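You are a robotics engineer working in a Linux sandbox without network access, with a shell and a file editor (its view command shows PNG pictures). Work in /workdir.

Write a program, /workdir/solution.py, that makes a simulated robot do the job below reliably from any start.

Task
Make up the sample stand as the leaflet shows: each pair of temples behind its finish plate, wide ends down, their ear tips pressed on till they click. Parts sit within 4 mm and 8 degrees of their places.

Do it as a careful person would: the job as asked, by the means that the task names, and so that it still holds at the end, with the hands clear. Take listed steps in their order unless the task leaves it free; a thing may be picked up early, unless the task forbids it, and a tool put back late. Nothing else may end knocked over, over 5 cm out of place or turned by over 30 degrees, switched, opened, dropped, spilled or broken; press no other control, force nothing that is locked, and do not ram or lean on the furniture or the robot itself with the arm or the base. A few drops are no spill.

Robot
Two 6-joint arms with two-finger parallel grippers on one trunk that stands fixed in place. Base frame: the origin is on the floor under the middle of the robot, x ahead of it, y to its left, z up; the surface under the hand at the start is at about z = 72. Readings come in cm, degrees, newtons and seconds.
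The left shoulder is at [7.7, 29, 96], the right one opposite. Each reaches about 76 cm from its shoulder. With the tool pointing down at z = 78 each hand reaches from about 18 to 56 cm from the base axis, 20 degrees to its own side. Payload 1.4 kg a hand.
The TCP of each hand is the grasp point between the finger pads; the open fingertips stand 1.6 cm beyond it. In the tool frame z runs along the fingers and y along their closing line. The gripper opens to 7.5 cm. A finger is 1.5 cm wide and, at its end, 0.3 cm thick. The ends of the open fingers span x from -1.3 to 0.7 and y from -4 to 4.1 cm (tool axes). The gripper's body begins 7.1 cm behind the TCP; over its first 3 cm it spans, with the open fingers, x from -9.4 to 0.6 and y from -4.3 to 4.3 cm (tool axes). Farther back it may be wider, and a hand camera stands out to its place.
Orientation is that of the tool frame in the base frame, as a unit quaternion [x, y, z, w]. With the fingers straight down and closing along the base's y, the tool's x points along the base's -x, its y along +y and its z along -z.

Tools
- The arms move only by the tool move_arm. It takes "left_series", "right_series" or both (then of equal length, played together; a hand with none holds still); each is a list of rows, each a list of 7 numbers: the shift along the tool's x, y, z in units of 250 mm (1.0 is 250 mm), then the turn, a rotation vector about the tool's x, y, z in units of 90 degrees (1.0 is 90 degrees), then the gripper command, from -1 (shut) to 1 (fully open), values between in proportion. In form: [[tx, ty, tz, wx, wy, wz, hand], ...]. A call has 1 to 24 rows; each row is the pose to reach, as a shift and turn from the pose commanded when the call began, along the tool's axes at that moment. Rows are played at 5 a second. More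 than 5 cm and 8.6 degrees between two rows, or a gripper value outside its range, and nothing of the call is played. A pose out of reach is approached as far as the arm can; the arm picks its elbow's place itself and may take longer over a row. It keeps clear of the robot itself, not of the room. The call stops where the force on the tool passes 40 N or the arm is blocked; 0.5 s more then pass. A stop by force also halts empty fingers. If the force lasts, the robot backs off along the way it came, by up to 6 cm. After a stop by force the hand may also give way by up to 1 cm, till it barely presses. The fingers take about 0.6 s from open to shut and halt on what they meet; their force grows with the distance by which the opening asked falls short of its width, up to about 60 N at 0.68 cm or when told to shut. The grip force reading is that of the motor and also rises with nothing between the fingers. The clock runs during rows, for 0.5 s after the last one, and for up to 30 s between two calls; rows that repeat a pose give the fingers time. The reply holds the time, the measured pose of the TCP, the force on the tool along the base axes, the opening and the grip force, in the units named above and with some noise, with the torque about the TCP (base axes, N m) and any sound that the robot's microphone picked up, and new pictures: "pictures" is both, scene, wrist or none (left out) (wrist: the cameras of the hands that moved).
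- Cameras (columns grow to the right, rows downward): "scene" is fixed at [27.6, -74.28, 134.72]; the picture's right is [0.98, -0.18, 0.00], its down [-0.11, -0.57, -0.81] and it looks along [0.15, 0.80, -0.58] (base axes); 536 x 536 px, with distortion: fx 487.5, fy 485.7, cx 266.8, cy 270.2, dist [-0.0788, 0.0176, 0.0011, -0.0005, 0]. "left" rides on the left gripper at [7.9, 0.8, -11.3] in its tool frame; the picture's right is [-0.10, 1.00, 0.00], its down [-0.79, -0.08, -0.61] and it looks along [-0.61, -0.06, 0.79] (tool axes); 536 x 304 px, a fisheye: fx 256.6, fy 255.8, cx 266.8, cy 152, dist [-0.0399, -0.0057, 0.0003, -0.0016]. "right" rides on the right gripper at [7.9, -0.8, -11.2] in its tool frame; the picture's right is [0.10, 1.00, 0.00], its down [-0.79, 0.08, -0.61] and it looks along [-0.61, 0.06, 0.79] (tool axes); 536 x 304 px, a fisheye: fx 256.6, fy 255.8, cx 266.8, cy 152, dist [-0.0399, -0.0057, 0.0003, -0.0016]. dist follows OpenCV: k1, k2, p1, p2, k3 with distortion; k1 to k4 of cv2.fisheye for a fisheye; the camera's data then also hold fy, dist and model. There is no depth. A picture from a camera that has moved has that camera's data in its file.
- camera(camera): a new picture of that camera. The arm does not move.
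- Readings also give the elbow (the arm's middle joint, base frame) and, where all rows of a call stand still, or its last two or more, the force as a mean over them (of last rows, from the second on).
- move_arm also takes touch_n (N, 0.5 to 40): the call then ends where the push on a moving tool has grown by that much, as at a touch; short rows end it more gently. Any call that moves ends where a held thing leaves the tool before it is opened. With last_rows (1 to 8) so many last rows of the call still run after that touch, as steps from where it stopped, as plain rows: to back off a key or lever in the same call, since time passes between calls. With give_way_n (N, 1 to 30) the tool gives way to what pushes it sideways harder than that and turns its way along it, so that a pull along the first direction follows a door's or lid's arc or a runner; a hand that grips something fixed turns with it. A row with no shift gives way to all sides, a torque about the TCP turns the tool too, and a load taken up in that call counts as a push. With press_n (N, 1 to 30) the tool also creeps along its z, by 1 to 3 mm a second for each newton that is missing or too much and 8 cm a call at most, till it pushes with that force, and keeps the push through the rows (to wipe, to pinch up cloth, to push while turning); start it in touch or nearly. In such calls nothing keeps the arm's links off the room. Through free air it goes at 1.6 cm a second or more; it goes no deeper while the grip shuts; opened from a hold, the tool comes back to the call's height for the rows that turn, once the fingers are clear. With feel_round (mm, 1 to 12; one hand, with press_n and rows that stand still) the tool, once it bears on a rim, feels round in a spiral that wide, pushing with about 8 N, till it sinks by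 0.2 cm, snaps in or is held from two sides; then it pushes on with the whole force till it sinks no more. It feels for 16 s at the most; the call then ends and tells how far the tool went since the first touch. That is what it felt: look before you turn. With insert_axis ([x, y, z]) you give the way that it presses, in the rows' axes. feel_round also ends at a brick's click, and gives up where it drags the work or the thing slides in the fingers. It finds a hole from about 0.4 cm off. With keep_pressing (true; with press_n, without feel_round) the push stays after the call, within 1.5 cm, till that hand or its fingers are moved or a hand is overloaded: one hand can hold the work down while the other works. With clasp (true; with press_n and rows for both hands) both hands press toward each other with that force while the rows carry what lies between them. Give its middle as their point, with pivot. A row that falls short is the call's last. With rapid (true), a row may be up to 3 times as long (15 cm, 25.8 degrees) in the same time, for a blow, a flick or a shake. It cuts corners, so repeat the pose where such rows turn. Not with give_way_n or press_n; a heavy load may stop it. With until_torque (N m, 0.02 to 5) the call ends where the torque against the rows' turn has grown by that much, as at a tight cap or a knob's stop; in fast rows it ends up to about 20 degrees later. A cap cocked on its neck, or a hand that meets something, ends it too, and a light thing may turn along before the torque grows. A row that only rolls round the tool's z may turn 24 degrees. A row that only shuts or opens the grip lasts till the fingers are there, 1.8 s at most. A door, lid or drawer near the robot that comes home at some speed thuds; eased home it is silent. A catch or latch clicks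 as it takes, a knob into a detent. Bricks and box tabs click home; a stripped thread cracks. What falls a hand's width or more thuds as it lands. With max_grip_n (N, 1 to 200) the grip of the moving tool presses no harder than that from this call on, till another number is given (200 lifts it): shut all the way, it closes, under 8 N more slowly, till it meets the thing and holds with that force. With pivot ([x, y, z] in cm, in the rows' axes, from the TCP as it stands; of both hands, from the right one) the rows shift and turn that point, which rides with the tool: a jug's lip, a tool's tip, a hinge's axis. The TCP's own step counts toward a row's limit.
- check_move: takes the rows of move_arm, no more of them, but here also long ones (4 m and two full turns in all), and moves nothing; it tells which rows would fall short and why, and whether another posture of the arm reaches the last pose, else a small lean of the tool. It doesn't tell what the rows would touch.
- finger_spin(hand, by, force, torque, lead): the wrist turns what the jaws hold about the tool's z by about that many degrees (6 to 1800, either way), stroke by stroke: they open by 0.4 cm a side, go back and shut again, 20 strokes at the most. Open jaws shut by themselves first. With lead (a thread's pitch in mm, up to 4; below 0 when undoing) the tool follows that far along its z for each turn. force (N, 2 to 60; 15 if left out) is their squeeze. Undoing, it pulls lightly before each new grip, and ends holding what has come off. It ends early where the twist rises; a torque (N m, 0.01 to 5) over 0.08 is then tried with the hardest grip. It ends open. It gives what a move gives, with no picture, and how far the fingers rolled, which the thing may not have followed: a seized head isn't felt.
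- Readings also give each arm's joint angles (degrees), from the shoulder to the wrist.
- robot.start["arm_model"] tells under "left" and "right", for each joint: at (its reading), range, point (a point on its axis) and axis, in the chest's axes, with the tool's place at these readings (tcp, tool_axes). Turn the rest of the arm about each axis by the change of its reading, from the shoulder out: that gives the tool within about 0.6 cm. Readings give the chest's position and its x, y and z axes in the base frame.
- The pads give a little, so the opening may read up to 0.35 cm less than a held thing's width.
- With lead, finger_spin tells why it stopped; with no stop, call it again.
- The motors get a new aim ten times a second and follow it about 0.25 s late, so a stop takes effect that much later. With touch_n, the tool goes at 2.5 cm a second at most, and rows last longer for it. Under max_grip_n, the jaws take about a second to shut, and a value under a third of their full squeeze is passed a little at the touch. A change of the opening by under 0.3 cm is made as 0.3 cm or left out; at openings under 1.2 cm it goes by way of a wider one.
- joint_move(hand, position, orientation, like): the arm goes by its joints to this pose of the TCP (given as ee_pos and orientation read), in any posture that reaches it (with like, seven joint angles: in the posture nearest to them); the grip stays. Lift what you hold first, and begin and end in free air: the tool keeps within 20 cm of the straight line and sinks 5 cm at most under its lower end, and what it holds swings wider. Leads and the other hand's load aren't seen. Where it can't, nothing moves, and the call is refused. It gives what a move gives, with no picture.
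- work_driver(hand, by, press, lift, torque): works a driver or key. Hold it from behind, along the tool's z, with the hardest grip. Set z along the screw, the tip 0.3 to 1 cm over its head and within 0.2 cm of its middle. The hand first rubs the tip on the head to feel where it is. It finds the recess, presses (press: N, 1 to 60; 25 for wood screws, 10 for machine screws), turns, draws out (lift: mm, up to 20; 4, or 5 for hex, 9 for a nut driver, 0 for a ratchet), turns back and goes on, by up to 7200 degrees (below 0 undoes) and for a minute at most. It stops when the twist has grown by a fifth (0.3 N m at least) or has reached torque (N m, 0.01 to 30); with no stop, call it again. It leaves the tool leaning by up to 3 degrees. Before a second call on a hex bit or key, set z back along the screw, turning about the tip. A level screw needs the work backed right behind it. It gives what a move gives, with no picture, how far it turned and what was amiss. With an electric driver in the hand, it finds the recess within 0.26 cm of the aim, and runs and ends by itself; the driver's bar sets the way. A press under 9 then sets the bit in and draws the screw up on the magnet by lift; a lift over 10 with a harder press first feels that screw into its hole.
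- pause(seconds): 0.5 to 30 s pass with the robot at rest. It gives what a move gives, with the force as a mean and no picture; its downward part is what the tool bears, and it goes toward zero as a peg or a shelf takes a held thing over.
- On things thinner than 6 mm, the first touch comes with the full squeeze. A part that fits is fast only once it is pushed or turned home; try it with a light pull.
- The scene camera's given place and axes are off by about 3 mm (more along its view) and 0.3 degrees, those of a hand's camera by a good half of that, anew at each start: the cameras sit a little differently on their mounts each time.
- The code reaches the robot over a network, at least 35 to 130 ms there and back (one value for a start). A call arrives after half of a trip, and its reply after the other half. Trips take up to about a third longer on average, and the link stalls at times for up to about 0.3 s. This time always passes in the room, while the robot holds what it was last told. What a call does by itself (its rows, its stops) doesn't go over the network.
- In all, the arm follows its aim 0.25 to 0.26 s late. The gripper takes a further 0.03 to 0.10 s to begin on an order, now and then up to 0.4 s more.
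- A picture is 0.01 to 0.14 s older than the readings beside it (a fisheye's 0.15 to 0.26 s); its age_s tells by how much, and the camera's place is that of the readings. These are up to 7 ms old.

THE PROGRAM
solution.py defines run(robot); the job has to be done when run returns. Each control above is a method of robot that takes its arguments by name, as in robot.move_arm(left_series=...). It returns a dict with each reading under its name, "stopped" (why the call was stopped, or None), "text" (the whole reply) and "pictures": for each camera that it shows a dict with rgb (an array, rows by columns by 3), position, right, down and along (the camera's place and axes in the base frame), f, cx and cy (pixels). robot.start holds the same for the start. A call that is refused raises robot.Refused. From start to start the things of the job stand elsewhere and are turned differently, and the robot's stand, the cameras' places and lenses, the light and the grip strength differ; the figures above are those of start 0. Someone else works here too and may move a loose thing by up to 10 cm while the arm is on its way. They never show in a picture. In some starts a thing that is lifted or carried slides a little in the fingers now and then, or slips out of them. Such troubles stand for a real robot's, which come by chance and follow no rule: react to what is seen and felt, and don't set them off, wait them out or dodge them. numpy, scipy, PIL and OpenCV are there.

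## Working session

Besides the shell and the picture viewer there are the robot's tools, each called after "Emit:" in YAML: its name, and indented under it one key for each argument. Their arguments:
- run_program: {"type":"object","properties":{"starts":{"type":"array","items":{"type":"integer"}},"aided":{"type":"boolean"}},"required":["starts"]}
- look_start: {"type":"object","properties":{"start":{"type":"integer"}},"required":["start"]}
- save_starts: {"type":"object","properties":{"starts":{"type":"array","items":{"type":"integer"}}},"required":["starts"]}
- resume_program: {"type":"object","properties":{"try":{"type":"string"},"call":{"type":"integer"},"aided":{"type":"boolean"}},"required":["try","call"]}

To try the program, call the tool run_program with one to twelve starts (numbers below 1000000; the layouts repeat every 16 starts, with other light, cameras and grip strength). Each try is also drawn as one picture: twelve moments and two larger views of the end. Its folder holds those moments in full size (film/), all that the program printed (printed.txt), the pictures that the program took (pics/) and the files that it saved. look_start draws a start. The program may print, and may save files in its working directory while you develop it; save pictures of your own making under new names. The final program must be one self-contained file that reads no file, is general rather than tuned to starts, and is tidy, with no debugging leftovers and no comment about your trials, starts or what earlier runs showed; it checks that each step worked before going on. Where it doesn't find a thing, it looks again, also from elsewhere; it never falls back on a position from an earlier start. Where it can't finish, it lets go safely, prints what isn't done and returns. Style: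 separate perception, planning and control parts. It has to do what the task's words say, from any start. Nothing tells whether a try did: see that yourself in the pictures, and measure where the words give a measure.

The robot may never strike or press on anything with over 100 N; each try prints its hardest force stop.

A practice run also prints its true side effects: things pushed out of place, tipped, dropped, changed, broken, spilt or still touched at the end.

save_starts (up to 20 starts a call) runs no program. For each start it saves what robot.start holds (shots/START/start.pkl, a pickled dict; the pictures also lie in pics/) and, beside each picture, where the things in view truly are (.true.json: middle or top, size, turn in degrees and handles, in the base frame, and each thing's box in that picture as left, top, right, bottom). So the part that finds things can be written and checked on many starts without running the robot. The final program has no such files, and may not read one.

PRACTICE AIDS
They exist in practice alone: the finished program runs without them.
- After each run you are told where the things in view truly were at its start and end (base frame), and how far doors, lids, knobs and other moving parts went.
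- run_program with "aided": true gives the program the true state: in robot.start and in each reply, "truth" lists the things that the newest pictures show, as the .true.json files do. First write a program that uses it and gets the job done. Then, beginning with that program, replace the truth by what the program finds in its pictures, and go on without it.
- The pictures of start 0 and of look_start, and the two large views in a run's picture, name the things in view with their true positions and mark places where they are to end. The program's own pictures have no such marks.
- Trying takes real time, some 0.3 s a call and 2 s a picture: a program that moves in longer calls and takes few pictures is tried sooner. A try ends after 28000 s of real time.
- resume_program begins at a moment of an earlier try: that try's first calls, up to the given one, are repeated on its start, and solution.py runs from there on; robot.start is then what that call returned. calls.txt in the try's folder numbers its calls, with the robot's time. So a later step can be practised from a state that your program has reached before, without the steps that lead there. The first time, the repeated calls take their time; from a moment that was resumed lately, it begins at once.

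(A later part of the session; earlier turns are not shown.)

```bash
cd /workdir && cat src/30_planning.py src/40_control.py
```

```text
# ======================================================================================
# Planning
# ======================================================================================

ARM_MARGIN = 2.5
ABOVE_ALL = 87.5
GRASP_DEPTHS = {TEMPLE: (2.6, 4.2, 5.2), TIP: (2.2,), PLATE: (1.15,)}
FINGER_END = np.array([-0.55, 0, 1.6])
STOPOVER_COST = 4
ELBOW_BENDS = np.array([75, 44])  # a straighter arm makes small moves less well, and then runs out of reach
TRUNK = Solid(corners((-20, -46, 0), (16.5, 46, 85.3)))
PARK = {side: np.array([-45, 18, 83, 78, 90, 0.0]) for side in SIDES}


def link_spheres(world, side, joints):
    """The links from the elbow to the wrist, as centres and radii."""
    tool = world.tools[side]
    points = apply(tool.parent.world, chain(side, joints + tool.offsets)[1])
    centres = np.vstack([np.linspace(points[2], points[3], 7), points[4]])
    return np.column_stack([centres, np.full(len(centres), 4.2)])


class Room:
    """The obstacles for one arm; with alone, the other arm is taken to be out of the way."""

    def __init__(self, world, side, without=(), alone=False):
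        self.world, self.side = world, side
        self.floor = TABLE if all(fixture.found for fixture in (world.stand, *world.racks.values())) else ABOVE_ALL
        things = [(frame.shape, frame.world) for frame in world.things
                  if frame not in without and frame.parent is not world.tools[side]]
        self.points = np.vstack([np.column_stack([apply(place, shape.spheres[:, :3]), shape.spheres[:, 3]])
                                 for shape, place in things] + [np.zeros((0, 4))])
        self.solids = [(solid, inverse(place)) for shape, place in things for solid in shape.solids]
        if not alone:
            other = world.tools[OTHER[side]]
            hand = apply(other.world, np.vstack([solid.filling for solid in gripper_solids(other.opening)]))
            spheres = np.vstack([link_spheres(world, other.side, other.joints), np.pad(hand, ((0, 0), (0, 1)))])
            self.points = np.vstack([self.points, spheres + (0, 0, 0, ARM_MARGIN)])
            self.solids += [(solid, inverse(other.world)) for solid in gripper_solids(other.opening)]

    def hand_clearance(self, place, opening, limit=2.5):
        """The gap between the gripper and anything else, up to a limit."""
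        local = apply(inverse(place), self.points[:, :3])
        gap = limit
        for solid in gripper_solids(opening):
            reach = gap + self.points[:, 3:]
            near = ((local > solid.points.min(0) - reach) & (local < solid.points.max(0) + reach)).all(1)
            body = apply(place, solid.filling)
            gap = min(gap, body[:, 2].min() - self.floor, TRUNK.distance(body).min(),
                      np.min(solid.distance(local[near]) - self.points[near, 3], initial=limit))
        return gap

    def load_clearance(self, shape, place):
        points = apply(place, shape.spheres[:, :3])
        gaps = [solid.distance(apply(back, points)) for solid, back in self.solids] + [points[:, 2] - self.floor]
        return (np.min(gaps, 0) - shape.spheres[:, 3]).min()

    def clearance(self, joints, opening, load=None):
        place = self.world.tool_at(self.side, joints)
        links = link_spheres(self.world, self.side, joints)
        gaps = cdist(links[:, :3], self.points[:, :3]) - links[:, 3:] - self.points[:, 3]
        gap = min(self.hand_clearance(place, opening), np.min(gaps, initial=np.inf), (links[:, 2] - links[:, 3]).min() - self.floor)
        if load:
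            gap = min(gap, self.load_clearance(load.shape, place @ load.local))
        return gap


class Grasp:
    """How a hand holds a part: the tool's pose in the part's frame, and the opening on the way to it.

    The depth is how far the fingers' ends lie below the part's top.
    """

    def __init__(self, kind, side, yaw, pitch, depth):
        self.side, self.yaw, self.pitch, self.depth = side, yaw, pitch, depth
        by_edges = yaw % 180 == 90
        rotation = about(2, yaw) @ about(1, -pitch) @ POINTING_DOWN
        self.tool = pose(-rotation @ PAD, rotation)
        finger_end = apply(self.tool, [(0.6, 0, 1.6), FINGER_END, (-1.5, 0, 0.7)])[:, 2].min()
        self.tool = raised(self.tool, kind.length - depth - finger_end)
        self.span = kind.width if by_edges else kind.thickness
        if kind is TEMPLE and by_edges:
            self.span = 2 * np.interp(kind.length - depth, *kind.shape.sections.T[:2])
        self.opening = self.span + (0.8 if kind is PLATE and by_edges else 1.3)
        sight = apply(inverse(self.tool), -0.5 * Z) - CAMERA_MOUNT[side][:3, 3]
        out_of_view = max(9 - np.degrees(np.arctan2(-sight[0], sight[2])), 0)
        self.cost = (((pitch - 15) / 40) ** 2 + 0.15 * (GRASP_DEPTHS[kind][-1] - depth) + 0.4 * out_of_view
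                     + 0.8 * (kind is not PLATE and not by_edges))

    def __str__(self):
        return f"{self.side} hand, yaw {self.yaw}, pitch {self.pitch}, depth {self.depth}"


@functools.cache
def grasps_of(kind):
    return [Grasp(kind, *choice) for choice in itertools.product(SIDES, (0, 90, 180, 270), range(-40, 76, 4), GRASP_DEPTHS[kind])]


def stance_cost(room, place, grasp, strictness=1):
    """How awkward it is to come down to this pose of the tool and work there; inf if it can't be done."""
    rise = max(grasp.depth + 1.2, 4)
    joints = [room.world.joints_to(room.side, raised(place, height)) for height in (0, rise)]
    spare = min(joint_room(q) for q in joints)
    if spare < 3.5 * strictness:
        return np.inf
    gap = 2.5
    for height, opening in itertools.product(np.linspace(0, rise, 4), (grasp.opening, grasp.span)):
        gap = room.hand_clearance(raised(place, height), opening, gap)
        if gap <= 0.15 * strictness:
            return np.inf
    straightness = np.maximum(ELBOW_BENDS - min(q[2] for q in joints), 0) / (28, 8)
    return 6 / spare + 0.6 / gap + straightness @ straightness


class Transfers:
    """What it costs to take one part from seat to seat, with each grasp of its kind."""

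    def __init__(self, world, part):
        self.world, self.part, self.grasps = world, part, grasps_of(part.kind)
        self.rooms = {side: Room(world, side, [part], alone=True) for side in SIDES}
        self.stance = functools.cache(self.stance)

    def stance(self, seat, turned, grasp):
        place = self.part.world if seat is self.part.seat else seat.world
        return stance_cost(self.rooms[grasp.side], place @ self.part.kind.facings[turned] @ grasp.tool, grasp)

    def between(self, origin, seat):
        """Grasps that work at both seats, each with its cost."""
        options = [(grasp.cost + self.stance(origin, 0, grasp)
                    + min(self.stance(seat, turned, grasp) for turned in range(len(self.part.kind.facings))), grasp)
                   for grasp in self.grasps if self.stance(origin, 0, grasp) < np.inf]
        return [option for option in options if option[0] < np.inf]

    def stopovers(self, seat):
        """Free seats in which the part could be gripped anew, each with the cost of going on to the seat."""
        return [(other, STOPOVER_COST + min(cost for cost, _ in options)) for other in self.world.free_seats(seat.kind)
                if other is not seat for options in [self.between(other, seat)] if options]


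def picks_for(world, seat):
    """Ways to fetch a part for a seat, best first: cost, part and grasp."""
    tables = [Transfers(world, part) for part in world.parts
              if part.kind is seat.kind and part.seat and part.colour == seat.colour != part.seat.colour]
    picks = [(cost, table.part, grasp) for table in tables for cost, grasp in table.between(table.part.seat, seat)]
    if min((pick[0] for pick in picks), default=np.inf) > STOPOVER_COST + 4:
        picks += [(cost + onward, table.part, grasp) for table in tables for other, onward in table.stopovers(seat)
                  for cost, grasp in table.between(table.part.seat, other)]
    return sorted(picks, key=lambda pick: pick[0])


def straddle_place(tip, side):
    """Where the fingers' middle should be for nudging an ear tip that leans to a side."""
    return tip.parent.seat.world @ tip.seat.local @ pose(-0.65 * side * Y)


def straddles_for(world, tip):
    """Ways to have one finger before and one behind a leaning ear tip, each with its cost."""
    rooms = {side: Room(world, side, tip.stack, alone=True) for side in SIDES}
    place, options = straddle_place(tip, lean_side(tip.parent)), []
    for side, yaw, skew, pitch in itertools.product(SIDES, (0, 180), (0, -12, 12, -24, 24), range(-36, 65, 6)):
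        straddle = Grasp(TIP, side, yaw + skew, pitch, 1.7)
        straddle.span, straddle.opening = 1.5, 4.2
        options.append((straddle.cost + (skew / 20) ** 2 + stance_cost(rooms[side], place @ straddle.tool, straddle), straddle))
    return [option for option in options if option[0] < np.inf]


def destination(world, part, grasp, seat):
    """Where and facing which way to put a held part: in its seat, else where it can be gripped anew; or None.

    With no seat given, any free one will do, best in the rack.
    """
    room = Room(world, grasp.side, alone=True)

    def best(options):
        ways = [(onward + stance_cost(room, other.world @ facing @ inverse(part.local), grasp, 0.5), other, facing)
                for other, onward in options for facing in part.kind.facings]
        return min((way for way in ways if way[0] < np.inf), key=lambda way: way[0], default=None)

    if seat:
        way = best([(seat, 0)]) or best(Transfers(world, part).stopovers(seat))
    else:
        way = best([(other, STOPOVER_COST * (other.fixture is world.stand)) for other in world.free_seats(part.kind)])
    return way and way[1:]


def plates_reachable(world):
    """Whether each plate could be brought to its slot once all the temples and ear tips stand behind it."""
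    before = world.belief.snapshot()
    for finish in FINISHES:
        seats, temples, tips = ([thing for thing in things if thing.kind is kind and thing.colour == colour]
                                for things, kind, colour in ((world.seats, TEMPLE, finish), (world.parts, TEMPLE, finish),
                                                             (world.parts, TIP, TIP_FOR[finish])))
        for seat, temple, tip in zip(seats, temples, tips):
            world.stand_in(temple, seat)
            world.stand_in(tip, tip_seat(temple))
    reachable = all(picks_for(world, seat) for seat in world.free_seats(PLATE) if seat.colour)
    world.belief.restore(before)
    return reachable


def stand_grip(world, path):
    """The hand, and its pose on the upper tier, that can best slide the empty stand through poses; or None."""
    options = []
    for side, yaw, pitch, x in itertools.product(SIDES, (0, 180), (0, 12, 24), (0, -4, 4)):
        rotation = about(2, yaw) @ about(1, -pitch) @ POINTING_DOWN
        grip = pose((x, ROW, LOWER_TIER + 0.2) - rotation @ FINGER_END, rotation)
        places = [place @ grip for place in path] + [raised(place @ grip, 4) for place in (path[0], path[-1])]
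        spare = min(joint_room(world.joints_to(side, place)) for place in places)
        room = Room(world, side, [world.stand], alone=True)
        if spare > 5 and all(room.hand_clearance(place, 7.5) > 1 for place in places):
            options.append((min(spare, 20) - pitch / 6 - abs(x), side, grip))
    return max(options, key=lambda option: option[0])[1:] if options else None


def stand_turn(world):
    """How to turn the stand on the spot till its front is within reach: the hand, its grip and the poses; or None."""
    stand = world.stand
    room = Room(world, "left", [stand], alone=True)
    room.floor = 0
    start, facing = stand.local, np.degrees(np.arctan2(-stand.local[0, 3], stand.local[1, 3]))
    wanted = (facing - heading(start) + 180) % 360 - 180
    for angle in sorted(range(-210, 211, 15), key=lambda angle: abs(angle - wanted))[:12]:
        path = [start @ pose(rotation=about(2, step)) for step in np.linspace(0, angle, 2 + abs(angle) // 6)]
        way = min(room.load_clearance(stand.shape, place) for place in path[1:]) > 0.8 and stand_grip(world, path)
        stand.local = path[-1]
        helps = way and plates_reachable(world)
        stand.local = start
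        if helps:
            return *way, path
    return None


def line_to(world, side, start, end, spacing=1.0):
    """Joint angles along a straight move of the tool, or None if it leaves the arm's reach."""
    shift, spin = end[:3, 3] - start[:3, 3], turn_of(end @ inverse(start))
    count = int(np.ceil(max(np.linalg.norm(shift) / spacing, np.linalg.norm(spin) / 5, 1)))
    path = [world.joints_to(side, pose(start[:3, 3] + share * shift, turn(share * spin) @ start[:3, :3]))
            for share in np.arange(1, count + 1) / count]
    return path if min(joint_room(q) for q in path) > 0.5 else None


def route(room, start, goal, opening, load=None):
    """Legs of joint way points from start to goal that keep clear of everything, or None."""
    world, side = room.world, room.side
    ends = [(world.tool_at(side, q)[:3, 3], room.clearance(q, opening, load)) for q in (start, goal)]

    def wanted(joints):
        point = world.tool_at(side, joints)[:3, 3]
        return min(2.2, *(gap - 0.15 + 0.22 * max(np.linalg.norm(point - end) - 1.5, 0) for end, gap in ends))

    def free(a, b):
        shares = np.linspace(0, 1, 2 + int(np.abs(b - a).max() / 1.5))[1:]
        steps = [a + share * (b - a) for share in shares]
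        return all(room.clearance(q, opening, load) >= wanted(q) for q in steps[::6] + steps)

    def rises(joints, gap):
        """Ways up from an end, which draw back toward the shoulder where the arm has to."""
        ways = [[joints]]
        for _ in range(14):
            for retreat, lean in itertools.product((0, 0.5, 1.2), (0, 3)):
                place = raised(world.tool_at(side, ways[-1][-1]), 1.5)
                inward = unit((shoulder(side) - place[:3, 3]) * (1, 1, 0))
                step = world.joints_to(side, pose(place[:3, 3] + retreat * inward, turn(lean * np.cross(Z, inward)) @ place[:3, :3]))
                if joint_room(step) > min(4, joint_room(joints)) and room.clearance(step, opening, load) > min(gap - 0.3, 1.5):
                    ways.append(ways[-1] + [step])
                    break
        return ways[::-2]

    if free(start, goal):
        return [[goal]]
    pairs = sorted(itertools.product(rises(start, ends[0][1]), rises(goal, ends[1][1])), key=lambda pair: len(pair[0] + pair[1]))
    for up, down in pairs:
        if free(up[-1], down[-1]):
            return [leg for leg in (up[1:], down[-1:], down[-2::-1]) if leg]
    random = np.random.default_rng(0)
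    for _ in range(150):
        up, down = pairs[random.integers(len(pairs))]
        middle = (up[-1] + down[-1]) / 2 + random.normal((0, -12, 0, 0, 0, 0), 14)
        if joint_room(middle) > 2 and free(up[-1], middle) and free(middle, down[-1]):
            return [leg for leg in (up[1:], [middle], down[-1:], down[-2::-1]) if leg]
    return None


def viewpoint(room, target, distance, swing=0):
    """Joint angles from which the hand's camera has the target in the clear part of its picture, or None."""
    offset = target - shoulder(room.side)
    for pitch in range(0, 75, 3):
        rotation = about(2, np.degrees(np.arctan2(offset[1], offset[0])) + swing) @ about(1, -pitch) @ POINTING_DOWN
        eye = target - distance * rotation @ about(1, -24) @ Z
        joints = room.world.joints_to(room.side, pose(eye - rotation @ CAMERA_MOUNT[room.side][:3, 3], rotation))
        if joint_room(joints) > 5 and room.clearance(joints, 7.5) > 2.4:
            return joints
    return None


def vantage(room, points, subjects, rival, row, shunned):
    """Joint angles from which the hand's camera sees points clear of all but the subjects, or None.

    The view should cross the one from the rival eye, so that the two together tell depth, meet the
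    row's direction at a slant, so that thin parts show well, and keep away from the shunned eyes.
    """
    world, target = room.world, points.mean(0)
    options = []
    for azimuth, elevation, distance in itertools.product(range(-180, 180, 6), (18, 28, 38, 50), (21, 26, 32, 39)):
        rotation = about(2, azimuth) @ about(1, elevation - 62) @ POINTING_DOWN
        sight = rotation @ about(1, -28) @ Z
        eye = target - distance * sight
        joints = world.joints_to(room.side, pose(eye - rotation @ CAMERA_MOUNT[room.side][:3, 3], rotation))
        if joint_room(joints) > 5 and joints[2] > 38:
            level = unit(sight * (1, 1, 0))
            crossing = abs(np.cross(level, unit((target - rival) * (1, 1, 0)))[2])
            travel = np.abs(joints - world.tools[room.side].joints).max()
            cost = distance / 25 / np.clip(crossing, 0.01, 0.75) + 5 * (abs(level @ row) - 0.72) ** 2 + elevation / 150 + travel / 250
            cost += sum(np.exp(-(np.linalg.norm(unit(target - other) - sight) / 0.2) ** 2) for other in shunned)
            options.append((cost, eye, joints))
    screens = [(inverse(place), solids, owner) for owner, place, solids, _ in world.screens(room.side)
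               if owner not in subjects and owner is not world.tools[room.side]]

    def hidden(eye):
        beyond = points + 8 * unit(points - eye)
        return sum(np.any([solid.hides(apply(back, eye), apply(back, beyond if slim else points), 0.25 * slim)
                           for solid in solids], 0)
                   for back, solids, owner in screens for slim in [isinstance(owner.shape, Rod)]).astype(bool).mean()

    best, least = None, np.inf
    for cost, eye, joints in sorted(options, key=lambda option: option[0]):
        if cost >= least:
            break
        if room.clearance(joints, 7.5) > 2.4:
            cost += 4 * hidden(eye)
            if cost < least:
                best, least = joints, cost
    return best
# ======================================================================================
# Control
# ======================================================================================

# Friction makes a moving joint trail its aim, and weight makes it sag. A joint stays put under a
# short pulse of its aim up to a threshold (first row: downward in angle), and follows a share of the rest.
LAG = np.array([0.38, 0.2, 0.39, 0.68, 0.75, 0.63])
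LAG_PER_LEVER = np.array([0, 0.027, 0.015, 0.02, 0, 0])
SAG = np.array([0, 0.05, 0.05, 0, 0, 0])
PULSE_THRESHOLD = np.array([[1.45, 1.8, 1.85, 1.9, 0.75, 1.25], [1.45, 1.35, 1.3, 1.4, 0.9, 1.3]])  # in lags
PULSE_SHARE = np.array([0.27, 0.65, 0.8, 0.65, 0.27, 0.37])
SMALLEST_STEP = np.array([0.1, 0.3, 0.15, 0.15, 0.05, 0.08])
LARGEST_PULSE = np.array([0.4, 0.9, 0.8, 0.8, 0.45, 0.5])
STEP_SCATTER = np.array([0.13, 0.22, 0.14, 0.14, 0.05, 0.09])
STIFFNESS = np.radians([80, 80, 80, 10, 10, 10])  # N m for each degree


class Arm:
    """Moves one arm in joint angles, making up for its friction."""

    def __init__(self, robot, world, side):
        self.robot, self.world, self.side = robot, world, side
        self.tool = world.tools[side]
        self.threshold = PULSE_THRESHOLD.copy()
        self.opening = 7.5
        self.sounds = []
        self.take_in(robot.start)
        self.aim = self.tool.joints

    @property
    def joints(self):
        return self.tool.joints

    def take_in(self, reply):
        side = self.side
        self.sounds.append(str(reply.get("heard", "")))
        read = pose(reply[side + "_ee_pos"], Rotation.from_quat(reply[side + "_orientation"]).as_matrix())
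        joints = np.delete(reply[side + "_joint angles"], 2)
        tool = forward(side, joints)
        gap = np.r_[read[:3, 3] - tool[:3, 3], turn_of(read @ inverse(tool))]
        weights = np.array([60] * 3 + [12] * 3)
        model = np.vstack([weights[:, None] * jacobian(side, joints, tool[:3, 3]), 20 * np.eye(6)])
        self.world.read_joints(side, joints + np.linalg.lstsq(model, np.r_[weights * gap, np.zeros(6)], rcond=None)[0])
        self.tool.opening = max(reply[side + "_grip_width"], 0)

    def lag(self, joints):
        """How far each joint trails its aim; friction grows with the weight that a joint bears."""
        levers = np.degrees(jacobian(self.side, joints, forward(self.side, joints)[:3, 3])[2])
        return LAG + LAG_PER_LEVER * np.abs(levers)

    def anchor(self):
        """Commands the pose that the arm has, so that its aim is known."""
        self.aim = np.clip(self.joints, JOINT_RANGE[:, 0] + 1, JOINT_RANGE[:, 1] - 1)
        place = forward(self.side, self.aim)
        self.take_in(self.robot.joint_move(hand=self.side, position=place[:3, 3].tolist(),
                                           orientation=Rotation.from_matrix(place[:3, :3]).as_quat().tolist()))

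    def play(self, aims):
        """Sends rows of joint aims, putting in more where they lie too far apart."""
        rows, last, swing = [], self.aim, self.joints[0]
        for aim in np.clip(aims, JOINT_RANGE[:, 0] - (0, 0, 5, 0, 0, 0), JOINT_RANGE[:, 1]):
            move = inverse(forward(self.side, last)) @ forward(self.side, aim)
            count = int(max(np.linalg.norm(move[:3, 3]) / 4.7, np.linalg.norm(turn_of(move)) / 8.2)) + 1
            rows += list(np.linspace(last, aim, count + 1)[1:])
            last = aim
        batches = np.array_split(rows, int(np.ceil(len(rows) / 24)))
        for batch in batches:
            back = inverse(forward(self.side, self.aim))
            moves = [back @ forward(self.side, aim) for aim in batch]
            series = [np.r_[move[:3, 3] / 25, turn_of(move) / 90, self.opening / 3.75 - 1].tolist() for move in moves]
            reply = self.robot.move_arm(**{self.side + "_series": series})
            self.take_in(reply)
            self.aim = batch[-1]
            if reply["stopped"] or "out of reach" in reply["text"]:
                self.aim = self.joints
                raise Trouble(reply["stopped"] or f"the {self.side} arm fell short")
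        if np.abs(np.array(rows)[:, 0] - swing).max() < LAG[0] / 2:
            self.tool.correct(np.r_[swing - self.joints[0], np.zeros(5)])  # the first motor only moved within its backlash

    def follow(self, legs, speed=3.8):
        """Moves along legs of joint way points, speed cm a row at most, and comes to rest at the end of each."""
        path = [self.joints]
        for leg in legs:
            path += list(paced(self.side, np.array([path[-1], *leg]), speed))
        aims, resting, way = [], path[0].copy(), np.zeros(6)
        for joints in path[1:]:
            lag = self.lag(joints)
            moved = np.abs(joints - resting) > 0.2 * lag
            way = np.where(moved, np.sign(joints - resting), way)
            resting = np.where(moved, joints, resting)
            aims.append(joints + way * lag - SAG)
        self.play(aims + [aims[-1]] * 2 + [path[-1] - SAG])

    def step(self, change):
        """A small move: held aims for the joints that go far, pulses for the others."""
        start, way, lag = self.joints, np.sign(change), self.lag(self.joints)
        far = np.abs(change) > LARGEST_PULSE
        index = (way > 0).astype(int), np.arange(6)
        held = change + way * lag
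        pulse = way * lag * self.threshold[index] + change / PULSE_SHARE
        rows = [0 * change, np.where(far, held, pulse)] + [np.where(far, held, change)] * (3 if far.any() else 0) + [change]
        self.play(start - SAG + rows)
        missed = way * (change - (self.joints - start))
        self.threshold[index] += np.where(far, 0, np.clip(0.4 * missed / PULSE_SHARE, -0.2, 0.2) / lag)
        self.threshold = np.clip(self.threshold, 0.7 * PULSE_THRESHOLD, 1.35 * PULSE_THRESHOLD)

    def home_in(self, goal, scale, tries=6):
        """Steps until scale @ (goal - joints) is under 1 in size. Gives that size."""
        for attempt in range(tries + 1):
            gap = scale @ (goal - self.joints)
            if np.linalg.norm(gap) < 1 or attempt == tries:
                break
            change = best_step(scale, gap)
            if not change.any():
                break
            self.step(change)
        return np.linalg.norm(gap)

    def rest(self, rows=2):
        self.play([self.joints - SAG] * rows)

    def set_opening(self, opening, rows=3):
        self.opening = opening
        self.rest(rows if opening else 6)

    def press(self, point, loads):
        """Pushes at a point with one load after another: force (N), then torque (N m)."""
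        start, lag = self.joints, self.lag(self.joints)
        levers = jacobian(self.side, start + self.tool.offsets, apply(inverse(self.tool.parent.world), point))
        levers[:3] = np.degrees(levers[:3]) / 100
        wind_ups = np.asarray(loads) @ levers / STIFFNESS
        with contextlib.suppress(Trouble):  # a long wind-up ends the call as a blocked arm
            self.play(start - SAG + wind_ups + np.clip(2 * wind_ups, -lag, lag))
        self.rest()


def paced(side, points, speed):
    """Rows of joint angles through way points. They start and stop gently, so that the arm does not swing."""
    places = [forward(side, q) for q in points]
    moves = [inverse(a) @ b for a, b in zip(places, places[1:])]
    lengths = [max(np.linalg.norm(move[:3, 3]), np.linalg.norm(turn_of(move)) / 1.9, np.abs(change).max() / 2.5) + 1e-6
               for move, change in zip(moves, np.diff(points, axis=0))]
    along = np.r_[0, np.cumsum(lengths)]
    pace = np.convolve(np.ones(int(np.ceil(along[-1] / speed))), (0.7, 1, 1, 0.7))
    stations = np.cumsum(pace) / pace.sum() * along[-1]
    return np.column_stack([np.interp(stations, along, angles) for angles in points.T])


def best_step(scale, gap):
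    """The joint step that is expected to leave the least of a scaled gap; few joints scatter less."""
    best, least = np.zeros(6), gap @ gap
    for chosen in itertools.product((False, True), repeat=6):
        chosen = np.array(chosen)
        columns = scale[:, chosen]
        change = np.zeros(6)
        change[chosen] = np.linalg.solve(columns.T @ columns + 0.05 * np.eye(chosen.sum()), columns.T @ gap)
        change = np.sign(change) * np.maximum(np.abs(change), SMALLEST_STEP)
        scatter = chosen * (0.6 * STEP_SCATTER + 0.1 * np.minimum(np.abs(change), 1))
        cost = ((gap - scale @ change) ** 2).sum() + ((scale * scatter) ** 2).sum()
        if cost < least:
            best, least = change, cost
    return best
```

```bash
cd /workdir && cat src/50_hand.py
```

```text
# ======================================================================================
# Control: what a hand can do
# ======================================================================================

HOVER = 0.45
PRESSES = (14, 18, 22)
WIGGLE = [(1.2 * np.cos(k), 1.2 * np.sin(k), -min(2 + k / 2, 5, 12 - k / 2), 0, 0, 0.15 * np.sin(1.7 * k)) for k in range(22)]
SLIDE = np.array([0.15, 0.03, 0.15, 0.5, 3, 1])


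class Hand:
    """An arm with its gripper and camera, steered by what the cameras see."""

    def __init__(self, robot, world, side):
        self.robot, self.world, self.side = robot, world, side
        self.arm, self.tool = Arm(robot, world, side), world.tools[side]
        self.other = self.load = self.grasp = None
        self.vantages = []  # from where it has watched the other hand's present load

    def picture(self):
        """A picture taken with the arm at rest."""
        eye = (forward(self.side, self.arm.joints) @ CAMERA_MOUNT[self.side])[:3, 3]
        for _ in range(4):
            data = self.robot.camera(camera=self.side)["pictures"][self.side]
            drift, eye = np.linalg.norm(data["position"] - eye), np.array(data["position"])
            if drift < 0.075:
                break
            self.robot.pause(seconds=0.5)
        return self.world.receive(self.side, data)

    def look(self, *subjects):
        """Improves the belief with a new picture. Gives the support for the first subject, if that is in view."""
        try:
            return self.world.track(self.picture(), subjects).get(subjects[0])
        except Gone:
            self.world.belief.doubt(self.tool, [0.5] * 6)
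            return self.world.track(self.picture(), subjects, (30, 10, 3)).get(subjects[0])

    def expect(self, part, *others):
        support = self.look(part, *others)
        if support and support.count >= 15 and support.mean < 0.1:
            raise Trouble(f"the {part} is not to be seen where it should be")

    def joints_to(self, place):
        joints = self.world.joints_to(self.side, place)
        if joint_room(joints) < 0.5:
            raise Trouble(f"the {self.side} hand does not reach that far")
        return joints

    def way_to(self, joints):
        room, opening = Room(self.world, self.side), self.tool.opening
        alone = Room(self.world, self.side, alone=True).clearance(joints, opening, self.load)
        if room.clearance(joints, opening, self.load) < min(alone, 2.4) - 0.01:
            return None
        return route(room, self.arm.joints, joints, opening, self.load)

    def travel(self, joints):
        """Goes to joint angles through free air; the other hand makes room if it has to."""
        way = self.way_to(joints)
        if not way and not self.other.load:
            self.other.arm.follow(self.other.way_to(PARK[self.other.side]) or [[self.other.arm.joints]])
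            way = self.way_to(joints)
        if not way:
            raise Trouble(f"the {self.side} hand has no free way")
        self.arm.follow(way)

    def line(self, place, speed=1.2):
        way = line_to(self.world, self.side, self.tool.world, place)
        if not way:
            raise Trouble(f"the {self.side} hand does not reach that far")
        self.arm.follow([way], speed)

    def motions(self, joints, point):
        """How a degree at each joint shifts a point of the tool and turns the tool."""
        joints = joints + self.tool.offsets
        return jacobian(self.side, joints, apply(forward(self.side, joints), point))

    def settle(self, place, point, flat, up, tries=4):
        """Brings the tool to a pose, so that a point of it is within the given distances of its own."""
        joints = self.joints_to(place)
        self.arm.home_in(joints, self.motions(joints, point) / np.array([[flat, flat, up, 2, 2, 2.5]]).T, tries)

    def back_off(self, height):
        """Rises straight up, as far as that is free and within reach."""
        room, opening = Room(self.world, self.side), self.tool.opening
        room.floor = TABLE
        least = min(room.clearance(self.arm.joints, opening), 0.5) - 0.2
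        for rise in np.arange(height, 0, -1):
            way = line_to(self.world, self.side, self.tool.world, raised(self.tool.world, rise))
            if way and joint_room(way[-1]) > 3 and all(room.clearance(joints, opening) > least for joints in way):
                return self.arm.follow([way], 1.5)

    def come_down(self, place, grasp, subjects):
        """Brings the open fingers from above to a pose, which is a function of what is seen of the subjects."""
        self.grasp = grasp
        self.arm.set_opening(grasp.opening)
        self.travel(self.joints_to(raised(place(), grasp.depth + 1.2)))
        self.expect(*subjects)
        self.settle(raised(place(), grasp.depth + 0.9), PAD, 0.15, 0.5)
        self.expect(*subjects)
        self.line(place())
        self.expect(*subjects)

    def pick(self, part, grasp):
        """Takes a part out of its seat."""
        seat = part.seat
        self.come_down(lambda: part.world @ grasp.tool, grasp, [part, *self.world.expect_changes_at(seat)])
        for _ in range(4):
            miss = np.abs(apply(inverse(part.world), apply(self.tool.world, PAD)) - apply(grasp.tool, PAD))
            if (miss < (0.15, 0.15, 0.22)).all():
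                break
            self.settle(part.world @ grasp.tool, PAD, 0.08, 0.15)
            self.expect(part)
        self.arm.set_opening(0)
        if not self.grips(grasp):
            self.arm.set_opening(grasp.opening)
            raise Trouble(f"the fingers missed the {part}")
        self.load = part
        self.world.take_into(part, self.tool)
        self.other.vantages.clear()
        self.line(raised(self.tool.world, seat.depth + 2.1), 1)
        self.world.loosen(seat.fixture)
        self.allow_for_slide(1)
        self.expect(part)

    def straighten(self, tip, straddle):
        """Sets a leaning temple upright: straddles its ear tip, and nudges that with the finger that it leans toward."""
        temple, side = tip.parent, lean_side(tip.parent)
        self.come_down(lambda: straddle_place(tip, side) @ straddle.tool, straddle, tip.stack)
        head = TIP.shape.points[TIP.shape.points[:, 2] > TIP.length - straddle.depth]
        for beyond in (0.04, 0.13, 0.22):
            upright = inverse(self.tool.world) @ temple.seat.world @ tip.seat.local
            touch = np.max(apply(upright, head)[:, 1] * np.sign(side * upright[1, 1]))
            for opening in np.arange(max(2 * (touch - beyond), 1.25), 3.6, 0.33)[::-1]:
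                self.arm.set_opening(opening, 1)
            self.arm.set_opening(straddle.opening)
            self.world.stand_in(temple, temple.seat)
            self.expect(*tip.stack)
            if lean_side(temple) != side:
                break
        self.leave(tip)

    def grips(self, grasp):
        return max(grasp.span - 0.4, 0.04) < self.tool.opening < grasp.span + 0.3

    def check_grip(self):
        if not self.grips(self.grasp):
            part, self.load = self.load, None
            part.local, part.parent, part.lost = part.world, None, True
            raise Trouble(f"the {part} has left the fingers")

    def allow_for_slide(self, share):
        self.check_grip()
        self.world.belief.doubt_about(self.load, self.tool.world @ pose(PAD), share * SLIDE)

    def vantage_on(self, points, subjects, rival, row):
        """Joint angles from which its camera sees points from another side than a rival eye, or None."""
        return vantage(Room(self.world, self.side), points, subjects, rival, row, self.vantages)

    def watch_from(self, joints):
        """Goes to a vantage. Tells whether it got there."""
        if self.arm.opening < 7.5:
            self.arm.set_opening(7.5)
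        way = joints is not None and self.way_to(joints)
        if way:
            self.arm.follow(way)
            self.vantages.append(self.world.cameras[self.side].world[:3, 3])
        return bool(way)

    def let_go(self, seat):
        self.arm.set_opening(self.grasp.opening)
        self.world.settle_into(self.load, seat)
        self.load = None
        self.world.loosen(seat.fixture)

    def leave(self, part):
        """Rises from a part that it has let go, and makes sure that this stays."""
        self.line(raised(self.tool.world, self.grasp.depth + 1.2))
        self.expect(*part.stack)

    def slide_stand(self, grip, path):
        """Takes the empty stand by its upper tier and slides it through poses."""
        stand = self.world.stand
        self.arm.set_opening(7.5)
        self.travel(self.joints_to(raised(stand.world @ grip, 4)))
        self.look(stand)
        self.line(raised(stand.world @ grip, 1.5))
        self.look(stand)
        self.line(stand.world @ grip, 0.7)
        self.settle(stand.world @ grip, PAD, 0.3, 0.15)
        try:
            self.arm.set_opening(0)
            if abs(self.tool.opening - 2 * ROW) > 0.5:
                raise Trouble("the fingers missed the stand")
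            self.arm.follow([[self.joints_to(place @ grip) for place in path[1:]]], 1.5)
        finally:
            self.arm.set_opening(7.5)
            stand.found = stand.known = False
        self.back_off(16)


class Fitting:
    """Puts a held part into a seat, watched by both hands' cameras."""

    def __init__(self, hand, seat, facing):
        self.hand, self.seat, self.facing = hand, seat, facing
        self.world, self.arm, self.part = hand.world, hand.arm, hand.load
        self.temple = seat.frame if isinstance(seat.frame, Part) else None
        self.neighbours, self.watched = [], False

    def above(self, height, offset=(0, 0)):
        """The tool's pose with the part's foot at a height over the mouth."""
        return self.seat.world @ pose((*offset, self.seat.depth + height)) @ self.facing @ inverse(self.part.local)

    @property
    def foot(self):
        """Where the part's foot is, from the middle of the mouth."""
        return apply(inverse(self.seat.world), self.part.world[:3, 3]) - self.seat.depth * Z

    def call_watcher(self):
        """Has the other hand come and watch the seat. For a temple, and after a miss, it first looks from elsewhere."""
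        seat, other, world = self.seat, self.hand.other, self.world
        heights = np.linspace(-2.5, 3, 8) if self.temple else np.linspace(0.2, 3, 6)
        points = apply(seat.world, np.outer(seat.depth + heights, Z))
        vantage_across = functools.partial(other.vantage_on, points, [self.part, self.temple], row=seat.world[:3, 0])
        self.neighbours = world.expect_changes_at(seat)
        self.hand.allow_for_slide(1)
        joints = vantage_across(world.cameras[self.hand.side].world[:3, 3])
        if joints is not None and (self.temple or other.vantages):
            world.fit(self.hand.picture(), [self.part])
            if other.watch_from(vantage_across((world.tool_at(other.side, joints) @ CAMERA_MOUNT[other.side])[:3, 3])):
                other.look(self.part, *self.neighbours)
        self.watched = other.watch_from(joints)
        if self.watched and self.temple:
            other.look(self.part, *self.neighbours)

    def look(self):
        """Looks with both cameras; the part may have slid a little, and a temple may have given way."""
        if self.temple:
            self.world.belief.doubt(self.temple, (0, 0, 0, 0.4, 0.3, 0))
        self.hand.allow_for_slide(0.1)
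        self.hand.expect(self.part, *self.neighbours)
        if self.watched:
            self.hand.other.look(self.part, *self.neighbours)

    def run(self):
        hand = self.hand
        hand.travel(hand.joints_to(self.above(2)))
        self.call_watcher()
        self.look()
        for scatter in (0, 0.04, 0.1):
            hand.line(self.above(HOVER + 0.4))
            self.look()
            self.hover(self.world.belief.random.normal(0, scatter, 2))
            if self.dip():
                break
            if self.foot[2] < -0.6:
                raise Trouble(f"the {self.part} went past its place")
            hand.line(raised(hand.tool.world, 0.8 - self.foot[2]))
        else:
            raise Trouble(f"the {self.part} did not go in")
        if self.temple:
            self.press_on()
        else:
            self.push_home()
        hand.let_go(self.seat)
        hand.leave(self.part)

    def hover(self, offset):
        """Comes to rest over the mouth, so that lowering the shoulder alone leads into it."""
        for attempt in range(6):
            goal = self.hand.joints_to(self.above(-0.05, offset))
            motions = self.hand.motions(goal, self.part.local[:3, 3])
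            goal[1] += HOVER / motions[2, 1]
            motions[:2] -= np.outer(motions[:2, 1] / motions[2, 1], motions[2])
            scale = motions / np.array([[0.06, 0.06, 0.3] + [1.5 if self.part.kind is PLATE else 2.5] * 3]).T
            if np.linalg.norm(scale @ (goal - self.arm.joints)) < 1.35 + 0.15 * attempt:
                return
            self.arm.home_in(goal, scale)
            self.look()

    def dip(self):
        """Lowers the shoulder, and wiggles a plate that stays on the rim. Tells whether the foot went into the mouth."""
        rate = self.hand.motions(self.arm.joints, self.part.local[:3, 3])[2, 1]
        for beyond in (0.75, 1.0, 1.2):
            self.arm.follow([[self.arm.joints - np.eye(6)[1] * (self.foot[2] + beyond) / rate]])
            if self.foot[2] < -0.55:
                break
        if self.part.kind is PLATE and self.foot[2] > -0.45:
            self.arm.press(self.part.world[:3, 3], WIGGLE)
        self.look()
        if self.foot[2] < -0.35:
            return self.temple or np.linalg.norm(self.foot[:2]) < 0.3
        if not self.temple:
            self.world.rest_on(self.part, self.seat)
        return False

    def push_home(self):
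        for beyond in (0.1, 0.6, 1.0):
            self.hand.line(self.above(-self.seat.depth - beyond), 0.7)
            self.look()
            if self.foot[2] < min(0.3 + 0.3 * beyond - self.seat.depth, -0.5):
                return
        raise Trouble(f"the {self.part} does not go home")

    def upright(self, rise):
        """The tool's pose with the held ear tip at a height over its place on an upright temple."""
        return raised(self.temple.seat.world @ self.seat.local @ self.facing @ inverse(self.part.local), rise)

    def press_on(self):
        """Brings the temple upright by the held ear tip, and presses that on till it clicks."""
        hand, temple, tip = self.hand, self.temple, self.part
        self.arm.sounds.clear()
        hand.line(raised(hand.tool.world, -1.4 - self.foot[2]), 0.6)
        hand.line(self.upright(0.5), 0.5)
        hand.settle(self.upright(0.4), tip.local[:3, 3], 0.1, 0.3, 3)
        hand.line(self.upright(-1.1), 0.5)
        if (hand.tool.world - self.upright(0))[2, 3] < -0.5:
            raise Trouble(f"the {tip} went past its temple")
        for force in PRESSES:
            if "snap" not in "".join(self.arm.sounds):
                self.arm.press(temple.world[:3, 3], np.outer((0.3, 0.6, 1, 1, 1, 0.6, 0.2), (0, 0, -force, 0, 0, 0)))
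        if "snap" not in "".join(self.arm.sounds):
            raise Trouble(f"the {tip} did not click")
```

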